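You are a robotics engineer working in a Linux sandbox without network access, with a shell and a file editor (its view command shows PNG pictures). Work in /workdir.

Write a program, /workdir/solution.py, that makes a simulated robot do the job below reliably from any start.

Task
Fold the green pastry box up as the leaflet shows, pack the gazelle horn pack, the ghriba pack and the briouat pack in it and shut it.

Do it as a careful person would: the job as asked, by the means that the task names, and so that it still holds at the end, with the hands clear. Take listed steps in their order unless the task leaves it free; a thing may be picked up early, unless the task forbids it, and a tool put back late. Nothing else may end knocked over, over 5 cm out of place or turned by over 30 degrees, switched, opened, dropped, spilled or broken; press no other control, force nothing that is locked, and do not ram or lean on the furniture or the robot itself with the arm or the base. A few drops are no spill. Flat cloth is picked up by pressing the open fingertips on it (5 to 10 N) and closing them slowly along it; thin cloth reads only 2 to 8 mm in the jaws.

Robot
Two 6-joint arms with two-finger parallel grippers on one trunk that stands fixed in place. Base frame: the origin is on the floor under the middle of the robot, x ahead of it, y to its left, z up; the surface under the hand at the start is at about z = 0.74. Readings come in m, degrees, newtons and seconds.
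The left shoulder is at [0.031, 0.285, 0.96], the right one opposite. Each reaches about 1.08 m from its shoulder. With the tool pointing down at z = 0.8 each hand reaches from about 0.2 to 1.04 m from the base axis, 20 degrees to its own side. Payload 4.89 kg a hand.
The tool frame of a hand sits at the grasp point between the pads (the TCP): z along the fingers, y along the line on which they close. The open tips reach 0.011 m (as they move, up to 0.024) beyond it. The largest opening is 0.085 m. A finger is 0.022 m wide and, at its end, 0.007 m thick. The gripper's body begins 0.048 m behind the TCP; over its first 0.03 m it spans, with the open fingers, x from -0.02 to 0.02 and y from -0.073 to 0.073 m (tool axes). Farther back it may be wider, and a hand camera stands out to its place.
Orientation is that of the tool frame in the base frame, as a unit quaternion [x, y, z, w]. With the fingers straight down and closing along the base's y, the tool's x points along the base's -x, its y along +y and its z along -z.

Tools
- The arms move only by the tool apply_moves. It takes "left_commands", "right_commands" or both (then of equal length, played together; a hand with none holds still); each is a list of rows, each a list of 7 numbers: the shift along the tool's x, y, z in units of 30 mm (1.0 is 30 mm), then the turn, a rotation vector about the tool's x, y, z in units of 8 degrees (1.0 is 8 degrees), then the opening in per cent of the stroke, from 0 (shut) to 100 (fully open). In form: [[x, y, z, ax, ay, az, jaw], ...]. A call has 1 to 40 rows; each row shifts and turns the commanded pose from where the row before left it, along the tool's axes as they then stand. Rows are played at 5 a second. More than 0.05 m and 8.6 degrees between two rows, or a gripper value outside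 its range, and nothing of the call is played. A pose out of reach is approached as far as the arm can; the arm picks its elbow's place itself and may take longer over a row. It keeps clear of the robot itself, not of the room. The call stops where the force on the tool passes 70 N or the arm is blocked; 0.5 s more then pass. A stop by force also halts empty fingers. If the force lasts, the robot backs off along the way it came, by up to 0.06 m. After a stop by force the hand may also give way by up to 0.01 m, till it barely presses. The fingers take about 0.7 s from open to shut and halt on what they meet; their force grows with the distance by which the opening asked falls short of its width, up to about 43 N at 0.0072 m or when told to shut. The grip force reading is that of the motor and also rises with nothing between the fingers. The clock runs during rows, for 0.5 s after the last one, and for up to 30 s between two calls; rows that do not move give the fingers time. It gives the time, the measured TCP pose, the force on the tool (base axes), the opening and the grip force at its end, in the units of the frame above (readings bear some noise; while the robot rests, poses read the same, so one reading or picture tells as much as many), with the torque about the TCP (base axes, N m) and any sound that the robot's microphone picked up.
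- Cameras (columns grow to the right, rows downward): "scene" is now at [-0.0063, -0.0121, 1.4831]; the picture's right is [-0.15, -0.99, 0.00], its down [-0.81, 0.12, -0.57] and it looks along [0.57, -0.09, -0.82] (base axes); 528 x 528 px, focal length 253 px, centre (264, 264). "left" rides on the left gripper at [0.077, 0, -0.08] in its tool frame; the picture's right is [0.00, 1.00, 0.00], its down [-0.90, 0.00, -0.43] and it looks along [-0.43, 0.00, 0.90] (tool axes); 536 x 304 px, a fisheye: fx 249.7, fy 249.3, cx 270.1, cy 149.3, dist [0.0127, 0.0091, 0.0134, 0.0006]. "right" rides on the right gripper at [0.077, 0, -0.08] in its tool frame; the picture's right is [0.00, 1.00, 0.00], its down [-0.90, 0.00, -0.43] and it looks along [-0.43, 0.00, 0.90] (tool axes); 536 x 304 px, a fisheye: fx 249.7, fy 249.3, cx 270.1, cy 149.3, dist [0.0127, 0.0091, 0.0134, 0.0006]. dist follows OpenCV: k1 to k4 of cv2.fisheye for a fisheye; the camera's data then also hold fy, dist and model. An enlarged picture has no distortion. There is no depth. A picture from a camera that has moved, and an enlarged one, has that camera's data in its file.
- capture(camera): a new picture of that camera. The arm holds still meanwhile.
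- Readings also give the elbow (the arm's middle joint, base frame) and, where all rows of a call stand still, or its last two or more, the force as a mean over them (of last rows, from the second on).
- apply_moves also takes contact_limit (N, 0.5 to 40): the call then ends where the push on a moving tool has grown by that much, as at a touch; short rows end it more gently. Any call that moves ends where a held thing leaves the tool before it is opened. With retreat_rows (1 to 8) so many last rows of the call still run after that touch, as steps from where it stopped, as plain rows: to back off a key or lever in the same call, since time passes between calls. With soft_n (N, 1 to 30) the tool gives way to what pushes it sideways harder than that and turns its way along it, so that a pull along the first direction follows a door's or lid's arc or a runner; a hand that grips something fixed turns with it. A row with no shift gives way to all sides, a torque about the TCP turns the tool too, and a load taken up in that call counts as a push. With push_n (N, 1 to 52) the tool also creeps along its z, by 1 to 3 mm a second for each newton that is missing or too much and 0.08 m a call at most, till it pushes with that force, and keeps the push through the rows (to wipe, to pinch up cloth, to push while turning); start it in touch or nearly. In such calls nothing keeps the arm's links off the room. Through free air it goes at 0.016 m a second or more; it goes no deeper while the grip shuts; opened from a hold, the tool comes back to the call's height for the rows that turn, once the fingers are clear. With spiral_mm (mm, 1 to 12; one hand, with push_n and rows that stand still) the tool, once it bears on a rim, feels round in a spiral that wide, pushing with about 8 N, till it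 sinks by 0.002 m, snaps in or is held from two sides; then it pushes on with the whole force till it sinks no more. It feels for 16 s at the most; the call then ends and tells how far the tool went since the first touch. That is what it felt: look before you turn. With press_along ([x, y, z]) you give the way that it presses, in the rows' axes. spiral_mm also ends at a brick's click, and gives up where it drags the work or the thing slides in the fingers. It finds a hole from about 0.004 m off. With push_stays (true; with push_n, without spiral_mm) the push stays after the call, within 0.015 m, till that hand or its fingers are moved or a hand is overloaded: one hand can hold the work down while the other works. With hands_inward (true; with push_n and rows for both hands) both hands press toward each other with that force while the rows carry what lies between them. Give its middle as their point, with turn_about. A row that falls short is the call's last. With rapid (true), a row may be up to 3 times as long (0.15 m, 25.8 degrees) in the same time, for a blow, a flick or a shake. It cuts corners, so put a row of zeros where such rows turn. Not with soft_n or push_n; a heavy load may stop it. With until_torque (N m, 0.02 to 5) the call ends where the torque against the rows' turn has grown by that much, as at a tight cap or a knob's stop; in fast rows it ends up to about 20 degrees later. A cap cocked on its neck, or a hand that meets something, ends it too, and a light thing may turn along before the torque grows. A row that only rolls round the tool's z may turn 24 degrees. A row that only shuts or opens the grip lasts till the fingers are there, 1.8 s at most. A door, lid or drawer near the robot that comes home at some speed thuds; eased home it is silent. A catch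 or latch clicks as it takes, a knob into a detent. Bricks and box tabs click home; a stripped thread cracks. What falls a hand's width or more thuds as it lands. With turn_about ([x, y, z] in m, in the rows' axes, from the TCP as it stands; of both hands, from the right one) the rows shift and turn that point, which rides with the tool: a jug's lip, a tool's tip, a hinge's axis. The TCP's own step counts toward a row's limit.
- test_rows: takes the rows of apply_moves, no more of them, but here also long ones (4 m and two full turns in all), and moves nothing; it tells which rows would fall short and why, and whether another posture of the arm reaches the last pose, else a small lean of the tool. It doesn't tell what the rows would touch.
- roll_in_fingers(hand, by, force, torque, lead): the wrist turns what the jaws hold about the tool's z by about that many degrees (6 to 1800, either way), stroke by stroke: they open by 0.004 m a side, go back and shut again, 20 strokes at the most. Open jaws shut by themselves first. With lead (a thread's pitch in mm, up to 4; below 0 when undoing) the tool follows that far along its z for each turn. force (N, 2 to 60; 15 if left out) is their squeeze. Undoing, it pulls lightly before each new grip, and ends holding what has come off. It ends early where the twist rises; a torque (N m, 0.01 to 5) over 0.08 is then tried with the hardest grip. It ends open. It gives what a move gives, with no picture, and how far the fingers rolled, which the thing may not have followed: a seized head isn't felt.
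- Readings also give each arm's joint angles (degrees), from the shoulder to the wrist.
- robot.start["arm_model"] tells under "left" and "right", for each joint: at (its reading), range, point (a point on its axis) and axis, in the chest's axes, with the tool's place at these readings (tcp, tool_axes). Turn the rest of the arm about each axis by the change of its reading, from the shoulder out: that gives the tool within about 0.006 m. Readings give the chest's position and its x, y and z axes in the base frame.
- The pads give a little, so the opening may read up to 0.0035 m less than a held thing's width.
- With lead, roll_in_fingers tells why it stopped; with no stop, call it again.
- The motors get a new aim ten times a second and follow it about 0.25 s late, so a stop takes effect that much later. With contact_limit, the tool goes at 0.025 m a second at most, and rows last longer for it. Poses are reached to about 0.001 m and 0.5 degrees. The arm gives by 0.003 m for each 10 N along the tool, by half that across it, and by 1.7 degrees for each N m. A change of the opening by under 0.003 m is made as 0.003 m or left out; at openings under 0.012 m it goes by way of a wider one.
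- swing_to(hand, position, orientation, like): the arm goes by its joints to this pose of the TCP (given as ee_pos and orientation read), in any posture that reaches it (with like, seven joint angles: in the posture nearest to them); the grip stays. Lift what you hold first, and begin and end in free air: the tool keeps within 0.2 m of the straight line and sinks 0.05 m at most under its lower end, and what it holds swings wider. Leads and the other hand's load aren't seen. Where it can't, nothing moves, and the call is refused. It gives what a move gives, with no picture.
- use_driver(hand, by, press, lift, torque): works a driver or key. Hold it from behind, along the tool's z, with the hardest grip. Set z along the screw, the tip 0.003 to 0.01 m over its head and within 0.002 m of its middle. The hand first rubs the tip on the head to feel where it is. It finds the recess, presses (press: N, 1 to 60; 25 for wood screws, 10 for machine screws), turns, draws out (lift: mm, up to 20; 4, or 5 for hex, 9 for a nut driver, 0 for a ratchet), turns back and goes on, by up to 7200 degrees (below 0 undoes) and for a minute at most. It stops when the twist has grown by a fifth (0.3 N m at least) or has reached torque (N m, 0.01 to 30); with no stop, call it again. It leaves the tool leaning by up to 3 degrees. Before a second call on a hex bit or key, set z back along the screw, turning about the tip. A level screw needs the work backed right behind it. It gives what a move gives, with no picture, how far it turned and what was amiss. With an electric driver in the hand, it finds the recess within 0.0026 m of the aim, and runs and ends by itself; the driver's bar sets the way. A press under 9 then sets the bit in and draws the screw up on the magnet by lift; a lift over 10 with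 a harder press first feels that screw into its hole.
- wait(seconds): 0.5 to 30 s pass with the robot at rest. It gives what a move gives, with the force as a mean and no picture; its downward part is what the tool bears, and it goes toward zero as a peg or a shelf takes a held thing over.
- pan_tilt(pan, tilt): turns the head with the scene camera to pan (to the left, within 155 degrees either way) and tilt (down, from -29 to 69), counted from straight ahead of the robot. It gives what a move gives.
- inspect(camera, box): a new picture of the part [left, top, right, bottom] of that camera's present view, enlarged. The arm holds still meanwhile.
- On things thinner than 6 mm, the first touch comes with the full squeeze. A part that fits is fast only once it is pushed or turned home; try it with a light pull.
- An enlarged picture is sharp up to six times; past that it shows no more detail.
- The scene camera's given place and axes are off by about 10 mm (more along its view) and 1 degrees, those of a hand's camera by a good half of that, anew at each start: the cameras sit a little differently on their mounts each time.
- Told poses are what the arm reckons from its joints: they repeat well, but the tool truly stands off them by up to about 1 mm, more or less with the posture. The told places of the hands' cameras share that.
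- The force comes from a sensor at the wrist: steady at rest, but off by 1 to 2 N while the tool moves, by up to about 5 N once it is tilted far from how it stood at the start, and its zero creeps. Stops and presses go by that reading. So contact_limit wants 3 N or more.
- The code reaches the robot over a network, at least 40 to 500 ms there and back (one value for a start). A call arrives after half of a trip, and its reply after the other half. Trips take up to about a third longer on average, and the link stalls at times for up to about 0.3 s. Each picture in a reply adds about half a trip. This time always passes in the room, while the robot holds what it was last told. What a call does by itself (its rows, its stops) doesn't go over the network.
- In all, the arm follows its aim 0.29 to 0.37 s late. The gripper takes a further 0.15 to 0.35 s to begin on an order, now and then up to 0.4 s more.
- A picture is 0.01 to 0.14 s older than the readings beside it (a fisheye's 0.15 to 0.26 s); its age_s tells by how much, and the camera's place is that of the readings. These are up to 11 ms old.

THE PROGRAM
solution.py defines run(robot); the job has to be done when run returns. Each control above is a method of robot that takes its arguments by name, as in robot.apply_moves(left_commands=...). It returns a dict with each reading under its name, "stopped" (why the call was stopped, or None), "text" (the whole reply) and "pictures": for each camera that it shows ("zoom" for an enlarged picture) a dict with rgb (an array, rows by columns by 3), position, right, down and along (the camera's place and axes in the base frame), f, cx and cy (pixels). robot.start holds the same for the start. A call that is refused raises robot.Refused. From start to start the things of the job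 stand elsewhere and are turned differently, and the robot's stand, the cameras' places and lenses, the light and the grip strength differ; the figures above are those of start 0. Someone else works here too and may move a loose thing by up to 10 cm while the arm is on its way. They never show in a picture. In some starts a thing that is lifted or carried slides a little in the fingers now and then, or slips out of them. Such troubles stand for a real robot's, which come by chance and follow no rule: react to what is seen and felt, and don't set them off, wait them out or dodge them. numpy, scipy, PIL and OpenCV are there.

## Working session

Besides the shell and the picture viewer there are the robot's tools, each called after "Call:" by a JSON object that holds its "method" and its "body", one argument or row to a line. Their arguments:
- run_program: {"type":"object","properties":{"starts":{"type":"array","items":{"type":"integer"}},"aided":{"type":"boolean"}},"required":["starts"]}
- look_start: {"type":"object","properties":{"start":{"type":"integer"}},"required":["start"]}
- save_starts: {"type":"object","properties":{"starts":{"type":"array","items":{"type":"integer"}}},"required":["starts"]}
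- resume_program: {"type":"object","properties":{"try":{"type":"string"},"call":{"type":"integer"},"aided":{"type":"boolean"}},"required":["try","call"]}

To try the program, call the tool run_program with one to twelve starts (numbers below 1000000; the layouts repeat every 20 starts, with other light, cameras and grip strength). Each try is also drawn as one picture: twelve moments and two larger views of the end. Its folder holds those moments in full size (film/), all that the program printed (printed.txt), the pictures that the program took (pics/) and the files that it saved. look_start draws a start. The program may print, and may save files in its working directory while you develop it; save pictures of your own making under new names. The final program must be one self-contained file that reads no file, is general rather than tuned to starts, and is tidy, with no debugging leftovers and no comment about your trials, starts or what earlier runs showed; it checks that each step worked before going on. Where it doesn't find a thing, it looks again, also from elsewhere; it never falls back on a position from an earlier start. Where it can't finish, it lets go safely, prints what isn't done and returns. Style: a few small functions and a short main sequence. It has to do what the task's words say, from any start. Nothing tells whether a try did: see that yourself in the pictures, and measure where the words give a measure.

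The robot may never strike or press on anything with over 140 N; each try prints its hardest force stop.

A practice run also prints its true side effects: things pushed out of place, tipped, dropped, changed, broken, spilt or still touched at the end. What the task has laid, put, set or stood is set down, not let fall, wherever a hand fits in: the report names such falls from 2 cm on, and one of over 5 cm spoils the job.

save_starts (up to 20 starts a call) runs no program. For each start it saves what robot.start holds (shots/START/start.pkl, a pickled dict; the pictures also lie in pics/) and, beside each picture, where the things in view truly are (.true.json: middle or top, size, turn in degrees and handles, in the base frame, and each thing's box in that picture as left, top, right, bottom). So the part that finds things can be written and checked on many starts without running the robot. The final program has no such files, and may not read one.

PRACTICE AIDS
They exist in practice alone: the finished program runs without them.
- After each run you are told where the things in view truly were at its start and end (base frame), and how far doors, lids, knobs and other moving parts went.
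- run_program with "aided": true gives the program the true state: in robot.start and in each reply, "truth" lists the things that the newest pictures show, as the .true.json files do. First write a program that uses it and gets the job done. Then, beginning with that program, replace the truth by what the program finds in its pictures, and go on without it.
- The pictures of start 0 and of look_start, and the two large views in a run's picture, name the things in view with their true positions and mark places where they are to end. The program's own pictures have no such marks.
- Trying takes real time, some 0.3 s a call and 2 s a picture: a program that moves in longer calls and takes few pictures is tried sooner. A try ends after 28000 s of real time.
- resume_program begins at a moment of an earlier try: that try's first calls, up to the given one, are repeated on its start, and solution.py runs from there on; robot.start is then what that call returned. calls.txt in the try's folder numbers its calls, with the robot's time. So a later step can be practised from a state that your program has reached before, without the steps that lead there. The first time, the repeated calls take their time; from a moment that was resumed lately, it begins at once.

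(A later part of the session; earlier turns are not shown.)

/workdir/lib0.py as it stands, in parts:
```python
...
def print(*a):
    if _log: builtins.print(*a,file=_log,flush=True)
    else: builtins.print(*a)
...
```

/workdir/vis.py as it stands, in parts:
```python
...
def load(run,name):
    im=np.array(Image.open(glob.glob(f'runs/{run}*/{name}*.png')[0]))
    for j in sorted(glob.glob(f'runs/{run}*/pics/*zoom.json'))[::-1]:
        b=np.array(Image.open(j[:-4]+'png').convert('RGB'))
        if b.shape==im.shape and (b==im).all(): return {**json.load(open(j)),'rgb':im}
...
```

```bash
cd /workdir; cat dev.py; echo ------; cat vis.py; echo ------; cat solution.py; echo ------; cat t_tab.py; echo -----; cat show.sh calls.sh; echo -----
```

```text
import builtins,os,pickle,json,traceback,numpy as np
from PIL import Image
from core import *
np.set_printoptions(suppress=True,precision=1,linewidth=200)
_log=open('log.txt','a') if 'runs' in os.getcwd() else None
def log(*a): builtins.print(*a,file=_log,flush=True)
def proj(pic,P):
    d=P/1000-np.array(pic['position']); x,y,z=d@pic['right'],d@pic['down'],d@pic['along']
    return pic['f']*x/z+pic['cx'],pic['f']*y/z+pic['cy']
def ang(truth):
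    o=[]
    for t in truth:
        n=t['name'].replace('green pastry box','').strip()
        if 'now' in t:
            if abs(t['now'])>1.5: o.append('%s=%.0f'%(''.join(w[0] for w in n.split()).upper(),t['now']))
        elif n=='': o.append('!box(%.0f,%.0f,%.0f,%.0f,t%s)'%(*np.array(t['centre'])*1000,t['yaw'],t['tilt']))
    return ' '.join(sorted(o))
def tframe(truth):
    d={t['name'].replace('green pastry box','').strip():t for t in truth}
    c=np.array(d['']['centre'])*1000; a=d['']['yaw']; num=den=0
    for k,p in (('left inner wall',-158),('right inner wall',158),('left wall top',-151),('right wall top',151),('left outer wall',-98),('right outer wall',98)):
        if k in d:
            v=(np.array(d[k]['pivot'])*1000-c); w=np.hypot(*v[:2])**2
            if w>80**2: num+=w*wrap(bearing(v*np.sign(p))-a); den+=w
    return Frame(c[0],c[1],a+(np.clip(num/den,-.5,.5) if den else 0))
class Dev:
    def __init__(s,arms,scene=None):
        s.a=arms;s.r=arms.robot;s.n=0;s.f=None
        s.pic=scene; Dev.last=s
    def look(s,name=None,at=(0,0,30),size=230):
        if s.pic is None:
            r=s.r.capture(camera='scene'); s.pic=r['pictures']['scene']; s.f=tframe(r['truth'])
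        u,v=proj(s.pic,s.f.point(at)); w=size*s.pic['f']/900
        r=s.r.inspect(camera='scene',box=[int(max(0,u-w)),int(max(0,v-w)),int(u+w),int(v+w)])
        s.truth=r.get('truth',[])
        if any(t['name']=='green pastry box' for t in s.truth): s.f=tframe(s.truth)
        if name:
            Image.fromarray(r['pictures']['zoom']['rgb']).save('%02d_%s.png'%(s.n,name)); s.n+=1
        return s.f
    def rep(s,name,hand=None,pic=True,tool=(0,0,0),**kw):
        if pic: s.look(name,**kw)
        log('%s t=%.0f'%(name,s.a.reply['t']),*([s.f.local(s.a.tip(hand,tool)),s.f.R.T@s.a.force(hand)] if hand else []),ang(s.truth) if pic else '')
        return s.f
    def cam(s,name,hand,box=None):
        r=s.r.inspect(camera=hand,box=box) if box else s.r.capture(camera=hand)
        p=r['pictures']['zoom' if box else hand]; Image.fromarray(p['rgb']).save('%02d_%s.png'%(s.n,name)); s.n+=1
        log(name,ang(r.get('truth',[]))); return r
def guarded(fn):
    def run(robot):
        try: fn(robot)
        except Exception: log([(k,v) for k,v in Dev.last.a.reply.items() if 'force' in k or 'ee_pos' in k],'\n'.join([l.strip()[-60:] for l in traceback.format_exc().split('\n') if l.startswith('  File') and 'core.py' not in l]+traceback.format_exc().split('\n')[-2:]))
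    return run
------
import pickle,sys,time
from sight import *
from dev import tframe
from PIL import Image
np.set_printoptions(suppress=True,precision=2,linewidth=200)
def draw(view,box,reach=3,k=2):
    e=Edges(view,box,reach); im=cv2.resize(np.uint8(view.rgb),None,fx=k,fy=k,interpolation=cv2.INTER_CUBIC)
    for p,f in zip(view.project(box.place(e.points,e.panel)),e.found): cv2.circle(im,(int(p[0]*k),int(p[1]*k)),1,(255,255,0) if f else (255,0,0),-1)
    return im
def cal(run):
    out=pickle.load(open(f'runs/{run}/cal.pkl','rb')); f=tframe(out[0]['truth'])
    pics=[list(r['pictures'].items())[0] for r in out]
    views=[('scene',View(pics[1][1],np.zeros(6)))]+[(k,View(p,np.zeros(6))) for k,p in pics if k in HANDS and p['position'][2]>1]
    box,err=calibrate(views,Box(dict(x=f.o[0]+10,y=f.o[1]-10,yaw=f.yaw+2)))
    return out,f,views,box,err
import json,glob,os
def load(run,name):
    im=np.array(Image.open(glob.glob(f'runs/{run}*/{name}*.png')[0]))
    for j in sorted(glob.glob(f'runs/{run}*/pics/*zoom.json'))[::-1]:
        b=np.array(Image.open(j[:-4]+'png').convert('RGB'))
        if b.shape==im.shape and (b==im).all(): return {**json.load(open(j)),'rgb':im}
def state(x,y,yaw,**k):
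    v=dict(x=x,y=y,yaw=yaw); M=dict(FW='front',BW='back',L='lid',TF='flap',FE='front ear',BE='back ear',LW='wing',OW='outer',WT='rim',IW='inner')
    for a,b in k.items():
        if a in('FW','BW','L','TF'): v[M[a]]=b
        elif a in M: v[M[a],1]=v[M[a],-1]=b
        else: v[M[a[1:]],1 if a[0]=='R' else -1]=b
    return Box(v)
def show(b,n): return ' '.join('%s=%.1f'%(k if isinstance(k,str) else k[0]+'+-'[k[1]<0],b[k]) for k in ['x','y','yaw',*n])
def montage(ims,cols,size):
    ims=[cv2.resize(i,(size,size),interpolation=cv2.INTER_AREA) for i in ims]; ims+=[ims[0]*0]*(-len(ims)%cols)
    Image.fromarray(np.vstack([np.hstack(ims[i:i+cols]) for i in range(0,len(ims),cols)])).save('pics/m.png')
------
import sys; sys.path.insert(0,'/workdir')
from dev import *
@guarded
def run(robot):
    a=Arms(robot); d=Dev(a); out=[]
    a.travel(980,**{h:Pose((450,480*SIDE[h],980),attitude(180),85) for h in HANDS}); a.reply=robot.pan_tilt(pan=0,tilt=56); robot.wait(seconds=1)
    r=robot.capture(camera='scene'); out.append(r); f=tframe(r['truth']); pic=r['pictures']['scene']
    c=f.point((0,70,0)); u,v=proj(pic,c); w=270*pic['f']/900
    out.append(robot.inspect(camera='scene',box=[int(u-w),int(v-w),int(u+w),int(v+w)]))
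    for t in r['truth']:
        if t['name'].endswith('pack'):
            u,v=proj(pic,np.array(t['centre'])*1000); out.append(robot.inspect(camera='scene',box=[int(u-44),int(v-44),int(u+44),int(v+44)]))
    for h in HANDS:
        for cam in (70,225):
            cam*=SIDE[h]
            a.travel(960,**{h:Pose(c+heading(cam)*40+220*UP,attitude(cam),85)}); robot.wait(seconds=.5); out.append(robot.capture(camera=h))
        for t in r['truth']:
            if t['name'].endswith('pack') and t['centre'][1]*SIDE[h]>0:
                cam=180+(t['yaw']+90-180+90)%180-90
                a.travel(900,**{h:Frame(*np.array(t['centre'][:2])*1000,0).pose((0,0,70),attitude(cam,15,cam),85)}); robot.wait(seconds=.5); out.append(robot.capture(camera=h))
        a.travel(980,**{h:Pose((450,480*SIDE[h],980),attitude(180),85)})
    pickle.dump(out,open('cal.pkl','wb'))
------
from vis import *
ims=[]
for s in range(20):
    st=pickle.load(open(f'shots/{s}/start.pkl','rb')); T=json.load(open(f'shots/{s}/pics/000_scene.true.json'))['things']
    v=View(st['pictures']['scene'],np.zeros(6)); t0=time.time(); b=search(v,Box(dict(x=600,y=0,yaw=0)),(620,0),(800,1100),range(0,360,5)); b=fit(v,b,reaches=(20,10,6)); t=Table(v); f=tframe(T)
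    top=Top(v,(660,0),(840,1400),3,TRAY); P=spot_packs(top,t.inside(top.points,15)); o=[]
    for p in P:
        q=min([q for q in T if q['name'].endswith('pack')],key=lambda q:np.linalg.norm(np.array(q['centre'])*1000-p.o)); o.append('%s %.0f (%.2f %.2f)'%(q['name'][:3],np.linalg.norm((np.array(q['centre'])*1000-p.o)[:2]),*pack_looks(v,p)))
    print(s,(b.o-f.o)[:2].round(),round(wrap(b.yaw-f.yaw)),t.edge,t.foot,t.left,t.right,*sorted(o),round(time.time()-t0,1))
    im=np.uint8(t.top.rgb); im[cv2.morphologyEx(np.uint8(t.inside(t.top.points,0)),cv2.MORPH_GRADIENT,np.ones((2,2)))>0]=(255,0,0); ims.append(im[::-1,::-1])
Image.fromarray(np.vstack([np.hstack(ims[i:i+5]) for i in range(0,20,5)])).save('pics/m.png')
for s in (18,9,12):
    out,f,views,box,err=cal(f'048_start{s}'); T=[t for t in out[0]['truth'] if t['name'].endswith('pack')]
    for r in out[2:]:
        k,p=list(r['pictures'].items())[0]
        if k!='zoom' and p['position'][2]>1: continue
        v=View(p,err['scene' if k=='zoom' else k]); t=min(T,key=lambda t:np.linalg.norm(v.project(np.array(t['centre'])*1000)-np.array(v.green.shape[::-1])/2))
        g=Frame(*np.array(t['centre'][:2])*1000,t['yaw']+90); p=fit_pack(v,Frame(g.o[0]+10,g.o[1]-8,0)); print(k,t['name'][:3],(p.o-g.o)[:2],(p.yaw-g.yaw+90)%180-90,np.array(pack_looks(v,p)),end=' | ')
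    print()
-----
rm -f /workdir/pics/m.png; d=$(ls -d /workdir/runs/* | tail -1); echo $d; cat $d/log.txt | cut -c1-${W:-220}; tail -5 $d/printed.txt; python3 /workdir/mont.py ${1:-4} ${2:-400} $(ls -tr $d/*.png | grep -v film) 2>/dev/null
sed -n "${2:-1},${3:-999}p" runs/$1*/calls.txt | awk '{printf "%s:%.0f%s ", $1,$2,substr($4,1,1)} END {print ""}'
-----
```

```bash
cd /workdir; ls runs | tr '\n' ' '; for r in 020 024 033 043 044 046 047; do echo "== $r"; ls runs/${r}*/ | head -30 | tr '\n' ' '; done; cat > /tmp/lay.py <<'E'
import json,numpy as np
for s in range(20):
    T=json.load(open(f'/workdir/shots/{s}/pics/000_scene.true.json'))['things']
    o=[]
    for t in T:
        if t['name']=='green pastry box' or t['name'].endswith('pack') or 'green' not in t['name']:
            o.append('%s(%.0f,%.0f,%.0f)'%(t['name'].replace('green pastry ','')[:4],t['centre'][0]*1000,t['centre'][1]*1000,t.get('yaw',0)))
    print(s,*o)
E
python3 /tmp/lay.py
```

```text
002_start0 003_start0 004_start18 005_start18 006_start18 007_start18 008_start18 009_start18 010_start18 011_start18 012_start18 013_start18 014_start18 015_start18 016_start18 017_start18 018_start18 019_start18 020_start18 021_start18 022_start18 023_start18 024_start18 025_start18 026_start18 027_start18 028_start18 029_start18 030_start18 031_start18 032_start18 033_start18 034_start18 035_start18 036_start18 037_start18 038_start18 039_start18 040_start18 041_start18 042_start18 043_start18 044_start18 045_start18 046_start18 047_start18 048_start12 048_start18 048_start9 == 020
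00_h.png 01_up.png 02_rel.png 03_up.png 04_rel.png 05_fold.png 06_rest.png 07_carried.png 08_hold.png 09_lift.png 10_lift.png 11_down.png 12_free.png calls.txt film film.png log.txt pics printed.txt solution.py == 024
00_h.png 01_prise.png 02_fold.png 03_rest.png 04_carried.png 05_creased.png 06_peak.png 07_back.png 08_turned.png 09_ear.png 10_earrest.png 11_ear.png 12_earrest.png calls.txt film film.png log.txt pics printed.txt solution.py == 033
00_FW.png 01_rest.png 02_creased.png 03_b1.png 04_peak.png 05_back.png 06_turned.png 07_ears.png 08_ears.png 09_rel.png 10_B150.png 11_B180.png 12_B210.png 13_B230.png 14_B245.png 15_B258.png 16_pinch.png calls.txt film film.png log.txt pics printed.txt solution.py == 043
00_tilt.png 01_rel.png 02_B.png 03_B.png 04_pinch.png 05_top.png 06_free.png 07_tilt.png 08_rel.png 09_B.png 10_B.png 11_pinch.png 12_top.png 13_free.png 14_grip.png 15_wing.png 16_free.png 17_grip.png 18_wing.png 19_free.png 20_grip.png 21_flap.png 22_flap.png calls.txt film film.png log.txt pics printed.txt solution.py == 044
00_h.png 01_flap.png 02_free.png 03_in.png 04_in.png 05_spread.png 06_in.png 07_packed.png calls.txt film film.png log.txt pics printed.txt solution.py == 046
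00_grip.png 01_wing.png 02_free.png 03_grip.png 04_wing.png 05_free.png 06_h.png 07_flap.png 08_free.png 09_in.png 10_in.png 11_in.png 12_packed.png 13_D70.png 14_D105.png 15_V.png 16_V25.png 17_V45.png 18_V60.png 19_V71.png 20_open.png 21_down.png 22_press.png 23_free.png 24_later.png calls.txt film film.png log.txt pics == 047
00_V40.png 01_stop.png 02_V60.png 03_V71.png 04_open.png 05_down.png 06_press.png 07_free.png 08_later.png calls.txt film film.png log.txt pics printed.txt solution.py 0 box(664,-108,-83) gaze(574,-417,-164) ghri(631,195,-62) brio(848,-321,37)
1 box(534,151,-120) gaze(538,-117,115) ghri(449,400,-121) brio(491,-308,-1)
2 box(584,109,-144) gaze(556,-289,173) ghri(666,361,41) brio(656,-248,-173)
3 box(627,38,-21) gaze(595,-248,15) ghri(565,328,96) brio(735,-199,38)
4 box(680,-20,-165) gaze(601,-385,71) ghri(664,299,152) brio(512,-248,0)
5 box(687,-22,-26) gaze(623,-343,22) ghri(575,259,99) brio(538,-236,99)
6 box(626,100,-145) gaze(518,-272,-50) ghri(647,391,-100) brio(632,-345,177)
7 box(570,-118,-53) gaze(610,-407,102) ghri(564,252,178) brio(794,-334,154)
8 box(633,-65,4) gaze(583,-269,110) ghri(459,311,177) brio(775,-252,-153)
9 box(458,16,-60) gaze(669,-186,-135) ghri(635,306,140) brio(678,-364,3) leaf(898,-63,-89)
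10 box(641,66,144) gaze(627,-284,-138) ghri(556,335,-158) brio(716,-155,-96)
11 box(641,-132,1) gaze(745,-351,60) ghri(478,183,-21) brio(628,-412,-22)
12 box(541,121,84) gaze(412,-248,30) ghri(509,470,70) brio(602,-160,129) leaf(920,-69,-87)
13 box(507,-73,-70) gaze(467,-406,89) ghri(648,233,-16) brio(699,-434,-89)
14 box(564,-66,-82) gaze(638,-323,-79) ghri(762,244,23) brio(682,-420,-130)
15 box(711,-26,-98) gaze(567,-368,65) ghri(659,276,-98) brio(744,-318,68)
16 box(576,4,-132) gaze(538,-276,-67) ghri(666,283,175) brio(636,-438,-78)
17 box(667,-85,-64) gaze(653,-360,-85) ghri(602,198,-177) brio(815,-369,107)
18 box(596,-73,-87) gaze(672,-340,-107) ghri(608,231,-75) brio(824,-280,44)
19 box(538,107,-59) gaze(451,-197,-158) ghri(397,362,174) brio(554,-156,176)
```

View /workdir/pics/m.png

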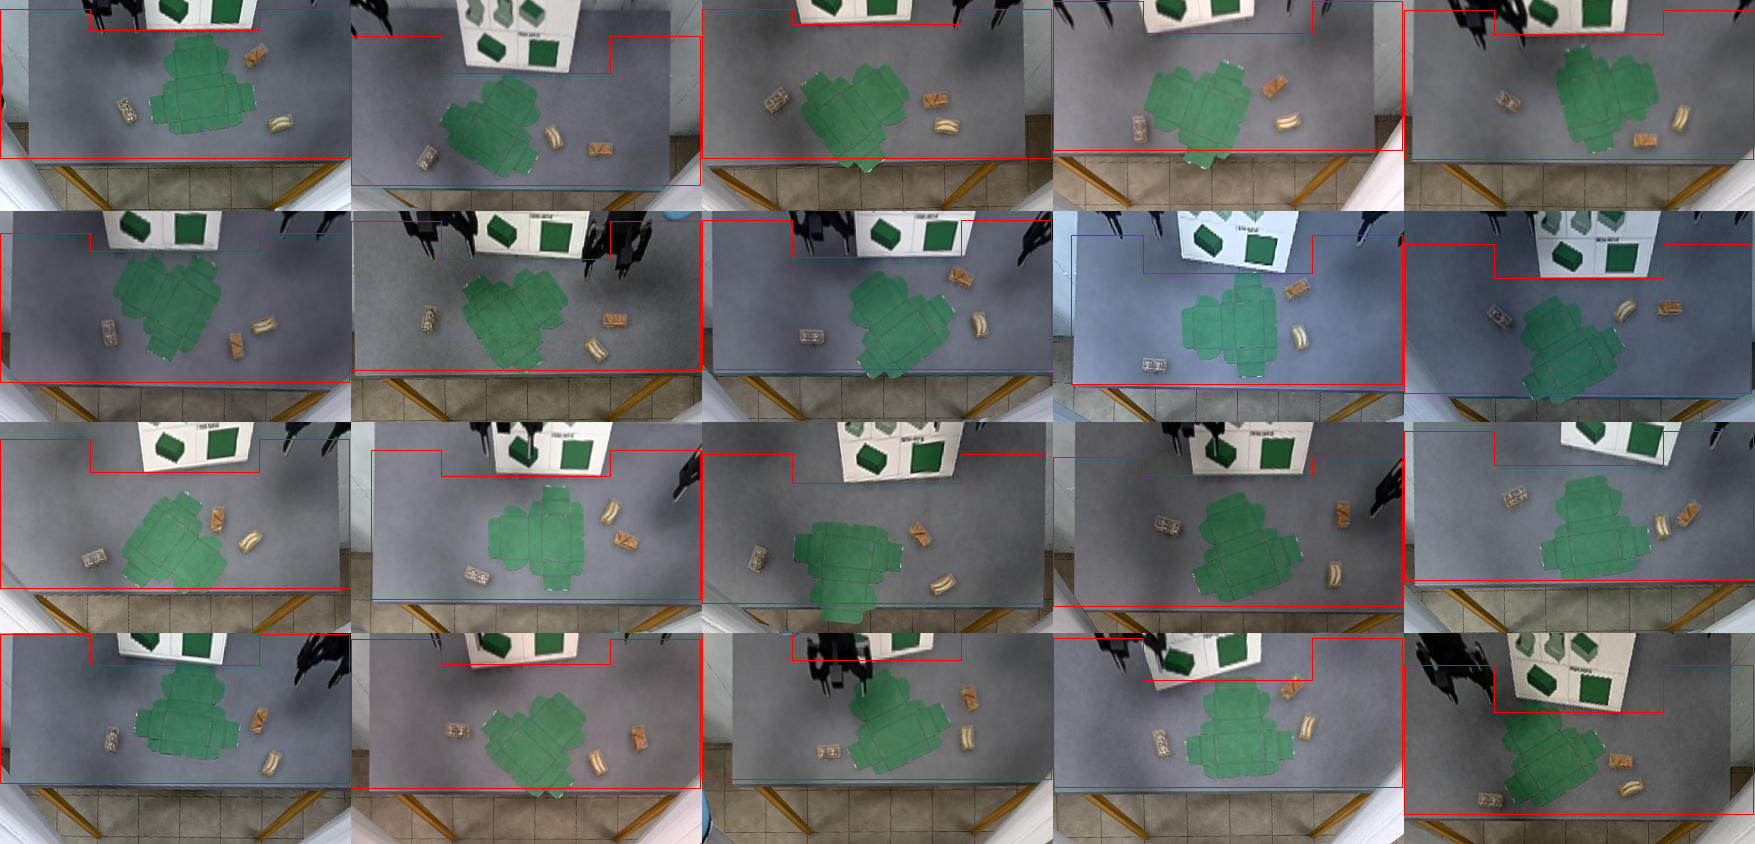

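```bash
cd /workdir; for r in 024 033 043 044 046 047; do echo "== $r"; tail -n +3 runs/${r}*/solution.py | cut -c1-260; cat runs/${r}*/log.txt | cut -c1-170 | head -${N:-14}; done
```

```text
== 024
@guarded
def run(robot):
    a=Arms(robot); d=Dev(a); robot.pan_tilt(pan=-5,tilt=55); T={t['name']:t for t in robot.capture(camera='scene')['truth']}; f=d.look()
    move_pack(a,'left',T['ghriba pack'],(600,460))
    H,W='left','right'
    hold(a,H,f,(28,12),attitude(90,28,90),42,40); a.shift(H,f.R@[0,-3,0]); f=d.rep('h',H)
    for N in (18,20,22):
        held=prise(a,W,f,(28,-112),-90,53,N,52,2); log('held',held); f=d.rep('prise',H)
        if held>4: break
    else: return
    fold_front(a,W,f,32,148); d.rep('fold',W); a.withdraw(W,f.R@[0,-50,40]); let_go(a,H); a.park(H); f=d.rep('rest',W)
    carry(a,W,f,Frame(622,-50,0),180); f=d.rep('carried',W)
    crease_back(a,f); f=d.rep('creased',size=300)
    fold_back(a,d,f,148); f=d.rep('back',size=300)
    carry(a,'right',f,Frame(570,0,-90),180,x=-45); drop(a,'right'); a.park('right'); f=d.rep('turned',size=300)
    for s,H,W in ((1,'left','right'),(-1,'right','left')):
        hold(a,H,f,(-175*s,0),attitude(mirror(s,180),20,mirror(s,180)),30,66)
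        for back in (1,0):
            out=fold_ear(a,W,f,s,back,82,152); d.rep('ear',W,at=(60*s,0,30),size=170); a.go(W,*out); f=d.rep('earrest',W,at=(60*s,0,30),size=170)
        let_go(a,H); a.park(H,W)
    d.rep('ears')
h t=26 [28.7 12.3  7.4] [-0.7 -2.5 38.9] !box(596,-73,741,-87,t0)
preload 15.986248879395264 [  28.1 -112.2   -0.3]
held 10.805256983749247
prise t=40 [28.4 11.7  7.2] [-1.4  3.4 37.2] !box(598,-73,741,-87,t0) FW=25
fold t=47 [ 32.5 -28.3  27.8] [  1.1 -11.8   5.8] !box(598,-73,741,-87,t0) FW=143 LFE=-17 RFE=-17
rest t=60 [ 32.5 -75.4  63.8] [0.3 0.1 0.1] !box(598,-73,741,-87,t0) FW=74 LFE=-5 RFE=-5
carried t=72 [ 44.7 -59.3  22.3] [-1.3 -0.9  2.3] !box(622,-50,742,0,t0) FW=90 LFE=-5 RFE=-5
creased t=97 !box(622,-50,742,0,t1) BW=14 FW=74 LFE=-5 RFE=-5
peak t=122 [-28.   90.2  40. ] [-15.   15.3  33.9] !box(613,-115,741,-8,t0) BW=66 L=20 LFE=-4 TF=-114
back t=136 !box(613,-115,742,-8,t0) FW=74 L=7 LFE=-4 RFE=-5 TF=-51
turned t=156 !box(569,0,741,-90,t0) LFE=-4 RFE=-5
ear t=176 [151.9  83.7  18.2] [5.3 1.  2.6] !box(537,92,741,-96,t0) BW=33 LFE=-4 RBE=8
earrest t=179 [251.6  95.5  32.3] [-2.3  0.5  0.7] !box(537,93,741,-97,t0) BW=33 FW=73 LFE=-4
ear t=188 [ 64.6 -41.   18.8] [-0.2  1.3  1.2] !box(543,91,741,-93,t0) BW=32 FW=70 LFE=-4 RFE=162
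== 033
@guarded
def run(robot):
    a=Arms(robot); d=Dev(a); f=d.look(); W='right'; H='left'
    fold_front(a,d,W,f,32,151); let_go(a,H); a.park(H); f=d.rep('rest')
    carry(a,W,f,Frame(622,-50,0),180); f=d.look(); crease_back(a,f); f=d.rep('creased')
    fold_back(a,d,f,151); f=d.rep('back')
    carry(a,W,f,Frame(570,0,-90),180,-45); drop(a,W); f=d.rep('turned')
    for s,H,W in ((1,'left','right'),(-1,'right','left')):
        hold(a,H,f,(-175*s,0),attitude(mirror(s,180),20,mirror(s,180)),30,66); f=d.look()
        for back in (1,0): fold_ear(a,W,f,s,back,88,148)
        let_go(a,H); a.park(H,W); f=d.rep('ears')
    roll_side(a,d,f,1,'left','right')
FW t=74 [ 32.7 -23.7  27.3] [ 0.3 -1.8  8.1] !box(598,-73,741,-87,t0) FW=146 LFE=-28 RFE=-28
rest t=89 !box(598,-73,741,-87,t0) FW=87 LFE=-13 RFE=-13
creased t=127 !box(621,-50,743,0,t1) BW=14 FW=87 LFE=-13 RFE=-13
b1 t=151 [-40.2 142.   97.9] [-2.1 -0.5 -1.1] !box(621,-50,742,0,t0) BW=63 FW=87 LFE=-13
peak t=183 [-39.2  24.3  25.3] [-1.8  1.1  8.9] !box(622,-50,741,0,t0) BW=149 FW=87 LBE=-31 LFE=-13 RBE=-31
back t=196 !box(621,-50,742,0,t0) FW=87 LBE=-15 LFE=-13 RFE=-13
turned t=211 !box(571,0,741,-90,t0) BW=85 FW=87 LBE=-15 LFE=-13 RFE=-13
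ears t=284 !box(572,0,742,-90,t0) LBE=-15 LFE=-13 RFE=88
ears t=355 !box(572,0,742,-90,t0) LFE=87 RBE=86 RFE=88
h t=365 [-30.   -5.4   8.6] [-0.4 -4.3 25.9] 
preload 7.199165954442437 [209.3   0.7  -0. ]
held 1.3983790526899507
rel t=378 [232.8   0.5  78.5] [-0.1 -0.4 -0.1] !box(572,0,741,-90,t0) BW=82 FW=84 LBE=88 LFE=87 RFE=88
B150 t=390 [84.6 -5.5 77.1] [0.6 0.3 2.7] !box(572,0,741,-90,t0) BW=82 FW=84 LBE=88 LFE=87 RBE=93 RFE=95 RIW=13 ROW=91 RWT=44
== 043
@guarded
def run(robot):
    a=Arms(robot); d=Dev(a); f=d.look()
    for s,H,W in ((1,'left','right'),(-1,'right','left')): f=roll_side(a,d,f,s,H,W)
    for s,H,W in ((1,'left','right'),(-1,'right','left')): f=fold_wing(a,d,f,s,H,W,143)
    fold_flap(a,d,f,'right',100)
tilt t=365 [ 49.1 -59.1  32.8] [-2.3  0.4  3.1] !box(571,-45,825,-90,t58) BW=81 FW=90 LBE=88 LFE=87 RBE=85 RFE=87 ROW=58
rel t=377 [429.  -70.4 166.8] [-1.1 -0.5 -0.2] !box(571,-1,741,-90,t0) LFE=87 RBE=85 RFE=87 ROW=26
B t=411 [88.4 -0.5 37.2] [-1.7  1.   2.5] !box(572,-1,741,-90,t0) BW=85 FW=87 LBE=87 LFE=87 RBE=89 RFE=89 RIW=36 ROW=88 RWT=93
B t=414 [90.8 -0.7  9.6] [-1.6 -0.4  1.2] !box(572,-1,741,-90,t0) BW=86 FW=87 LBE=87 LFE=87 RBE=90 RFE=89 RIW=60 ROW=89 RWT=97
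stopped in row 1 (right hand): the held thing left the tool; the commanded pose is now the measured one
pinch t=421 [95.4  0.1  8.5] [-0.5 -0.8  0.3] !box(573,-1,741,-90,t0) BW=86 FW=87 LBE=87 LFE=87 RBE=90 RFE=90 RIW=101 ROW=90 RWT=78
0
top t=429 [94.  -0.3 55.3] [-0.6 -4.7 18.6] !box(573,-1,741,-90,t0) BW=88 FW=88 LBE=87 LFE=87 RBE=90 RFE=90 RIW=92 ROW=90 RWT=88
2
free t=447 [429.3 -72.5 165.8] [-0.5 -0.9  0.1] !box(573,-1,741,-90,t0) LFE=87 RBE=90 RFE=90 RIW=91 ROW=89 RWT=88
tilt t=456 [-71.9 -58.7  36.3] [ 2.3 -2.2  8.6] !box(571,21,791,-91,t30) BW=88 FW=90 LBE=87 LFE=87 LOW=30 RFE=90 RIW=91
rel t=471 [-430.8  -75.6  166.8] [ 0.3 -0.3  0.1] !box(572,-1,741,-90,t0) LFE=87 LOW=11 RBE=90 RFE=90 RIW=91 ROW=90 RWT=88
B t=506 [-88.   -1.2  36.8] [ 0.2 -0.2  3.7] !box(573,0,741,-90,t0) BW=88 FW=90 LBE=89 LFE=89 LIW=29 LOW=88 LWT=99 RFE=90 RIW=91 ROW=90 RWT=88
B t=509 [-89.2  -1.2   8.7] [ 1.3 -0.9  1.8] !box(573,0,741,-90,t0) BW=88 FW=90 LBE=89 LFE=90 LIW=58 LOW=89 LWT=98 RFE=90 RIW=91 ROW=90 RWT=88
== 044
@guarded
def run(robot):
    a=Arms(robot); d=Dev(a); f=d.look()
    f=fold_flap(a,d,f,'left','right',70)
    T={t['name'].split()[0]:t for t in robot.capture(camera='scene')['truth'] if 'pack' in t['name']}
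    h=pack(a,d,f,T['gazelle'],43); leave(a,f,h); f=d.look()
    h=pack(a,d,f,T['ghriba'],-43); spread(a,f,h); leave(a,f,h); f=d.rep('spread')
    h=pack(a,d,f,T['briouat'],0,6); leave(a,f,h); f=d.rep('packed')
    for t in d.truth:
        if 'pack' in t['name']: log(t['name'],f.local(np.array(t['centre'])*1000),t['yaw'],t.get('tilt'))
h t=648 [-10.1 -19.1   7.2] [-0.2 -3.3 23.4] !box(584,-4,741,-90,t0) BW=90 FW=89 LBE=90 LFE=90 LIW=91 LOW=90 LWT=88 RFE=90 RIW=91 RWT=88
flap t=672 [ 40.5  51.5 171. ] [ 1.6 -2.7 -0.6] !box(585,-4,741,-90,t0) BW=90 FW=89 L=2 LBE=90 LFE=90 LIW=91 LOW=90 LWT=88 RIW=91 RLW=91 TF=68
free t=689 !box(589,-1,741,-92,t0) LFE=90 LIW=91 LLW=79 LOW=90 LWT=88 RBE=90 RFE=90 RIW=91 RLW=91 ROW=90 RWT=88
gap 45.1
weight [-11.   2.  -5.] [-8. -4. -4.]
in t=707 [42.7  4.4 15.6] [ 0.5 -1.7  3.2] !box(589,-1,741,-92,t0) BW=90 FW=89 LIW=91 LWT=88 RBE=90 RFE=90 RIW=91 RLW=91 ROW=90 RWT=88
gap 44.8
weight [-13.   0.  -9.] [-10.   0.   4.]
in t=735 [-43.4   4.9  15.2] [-0.2 -1.3  4. ] !box(589,-1,741,-92,t0) BW=90 FW=89 LBE=90 LFE=90 LIW=91 LLW=79 LOW=90 LWT=88 RIW=91 RWT=88
spread t=750 !box(589,-1,741,-92,t0) LFE=90 LIW=91 LLW=79 LOW=90 LWT=88 RBE=90 RFE=90 RIW=91 RLW=91 ROW=90 RWT=88
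gap 44.8
weight [ -7.  -2. -10.] [-6. -9. -2.]
in t=769 [ 76.8 175.5  19.3] [-0.  -0.3 -0.9] !box(451,127,741,-108,t0) BW=91 LBE=90 LLW=79 RBE=90 RFE=90 RIW=91 RLW=91 ROW=90 RWT=88 TF=37
packed t=778 !box(451,127,741,-108,t0) BW=91 FW=89 LBE=90 LFE=90 LIW=91 LLW=79 LOW=90 LWT=88 RLW=91 TF=37
== 046
@guarded
def run(robot):
    a=Arms(robot); d=Dev(a); f=d.look()
    f=fold_wing(a,d,f,1,'left','right',150)
    f=fold_wing(a,d,f,-1,'right','left',150)
    f=fold_flap(a,d,f,'left','right',76)
    T={t['name'].split()[0]:t for t in robot.capture(camera='scene')['truth'] if 'pack' in t['name']}
    h=pack(a,d,f,T['gazelle'],43); leave(a,f,h); f=d.look()
    h=pack(a,d,f,T['ghriba'],-43); spread(a,f,h); leave(a,f,h); f=d.look()
    h=pack(a,d,f,T['briouat'],0,6); leave(a,f,h); f=d.rep('packed')
    for t in d.truth:
        if 'pack' in t['name']: log(t['name'],f.local(np.array(t['centre'])*1000),t['yaw'],t.get('tilt'))
    shut(a,d,f,'right')
grip t=647 [ -9.9  60.5 150.8] [-0.2 -0.7  0.3] !box(583,-4,742,-91,t0) BW=90 LBE=90 LIW=91 LLW=81 LOW=90 LWT=88 RBE=90 RLW=91 RWT=88
wing t=672 [ 66.9  32.9 123.7] [ 0.5 -0.8  0.8] !box(584,-4,742,-90,t0) BW=90 FW=90 LLW=81 LWT=88 RBE=90 RIW=91 RLW=147 ROW=90 RWT=88
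free t=688 !box(583,-4,741,-91,t0) LBE=90 LIW=91 LLW=81 LOW=90 LWT=88 RBE=90 RIW=91 RLW=91 ROW=90 RWT=88
grip t=696 [  9.8  58.8 150.4] [-1.   0.1  0.6] !box(583,-4,742,-90,t0) BW=90 LBE=90 LLW=81 LWT=88 RBE=90 RIW=91 RLW=91 ROW=90 RWT=88
wing t=722 [-67.6  33.5 123.4] [-2.2 -3.  -0.8] !box(583,-4,742,-91,t0) BW=90 FW=90 LBE=90 LIW=91 LLW=146 LOW=90 LWT=88 RLW=91 RWT=88
free t=737 !box(583,-4,741,-91,t0) LBE=90 LIW=91 LLW=87 LOW=90 LWT=88 RBE=90 RIW=91 RLW=91 ROW=90 RWT=88
h t=745 [-14.8 -24.5  22.1] [-1.3 -0.8 22.1] !box(583,-4,742,-91,t0) BW=90 FW=91 LBE=90 LIW=91 LLW=87 LOW=90 LWT=88 RIW=92 ROW=90 RWT=88
flap t=771 [ 40.   51.7 170.6] [ 1.6 -2.3 -2.7] !box(583,-4,742,-91,t0) BW=89 FW=91 L=2 LBE=90 LIW=91 LLW=87 LOW=90 LWT=88 RIW=92 RLW=91 TF=74
free t=788 !box(582,-4,741,-91,t0) LBE=90 LIW=91 LLW=87 LOW=90 LWT=88 RBE=90 RIW=92 RLW=91 ROW=90 RWT=88 TF=40
gap 45.1
in t=803 [42.7  3.8 14.7] [-0.1 -1.   2.7] !box(582,-4,741,-91,t0) BW=90 FW=90 LIW=91 LOW=90 LWT=88 RBE=90 RIW=91 RLW=91 ROW=90 RWT=88
gap 45.1
in t=827 [-43.2   3.7  15.2] [ 0.  -1.9  3.2] !box(582,-4,741,-91,t0) BW=90 FW=90 LBE=90 LIW=91 LLW=87 LOW=90 LWT=88 RIW=91 ROW=90 RWT=88
gap 44.8
== 047
@guarded
def run(robot):
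    a=Arms(robot); d=Dev(a); f=d.look()
    shut(a,d,f,'left','right')
V40 t=881 [  0.5 -16.6 124.3] [-1.6 -1.2  3. ] !box(583,-2,741,-91,t0) BW=91 FW=90 L=38 LIW=91 LLW=87 LWT=88 RIW=91 RLW=91 ROW=90 RWT=88 TF=100
stop t=890 [-0.8 67.5 30.4] [1.3 5.1 0.9] !box(585,-2,741,-91,t0) BW=91 L=38 LBE=90 LIW=91 LLW=87 LWT=88 RBE=90 RIW=91 RLW=91 RWT=88 TF=97
V60 t=893 [  0.5 -36.6  93.4] [ 0.1 -3.2  1.8] !box(585,-2,741,-91,t0) BW=91 FW=90 L=58 LBE=90 LIW=91 LLW=88 RBE=90 RIW=91 RLW=91 RWT=88 TF=103
V71 t=895 [  0.8 -41.8  75.1] [ 0.3 -3.8  0.7] !box(585,-2,741,-91,t0) BW=91 FW=90 L=69 LBE=90 LIW=91 LLW=88 LWT=88 RBE=90 RLW=91 RWT=88 TF=103
open t=898 [  0.5 -54.4  68.8] [ 0.1 -0.3 -0.8] !box(584,-2,741,-91,t0) BW=91 FW=90 L=70 LBE=90 LIW=91 LLW=88 LWT=88 RBE=90 RLW=91 RWT=88 TF=102
down t=900 [  0.3 -62.9  56. ] [-0.3  0.7  2.3] !box(583,-2,741,-91,t0) BW=91 FW=89 L=85 LBE=90 LLW=89 LWT=88 RBE=90 RIW=91 RLW=91 RWT=88 TF=94
press t=924 [  0.4 -63.7  46.4] [0.3 0.1 6.1] !box(584,-2,741,-91,t0) BW=91 FW=89 L=91 LBE=90 LLW=89 LWT=88 RBE=90 RIW=91 RLW=91 RWT=88 TF=88
0
free t=933 !box(584,-2,741,-91,t0) LBE=90 LIW=91 LLW=89 LOW=90 LWT=88 RBE=90 RIW=91 RLW=91 ROW=90 RWT=88
later t=954 !box(584,-2,741,-91,t0) LBE=90 LIW=91 LLW=89 LOW=90 LWT=88 RBE=90 RIW=91 RLW=91 ROW=90 RWT=88
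```

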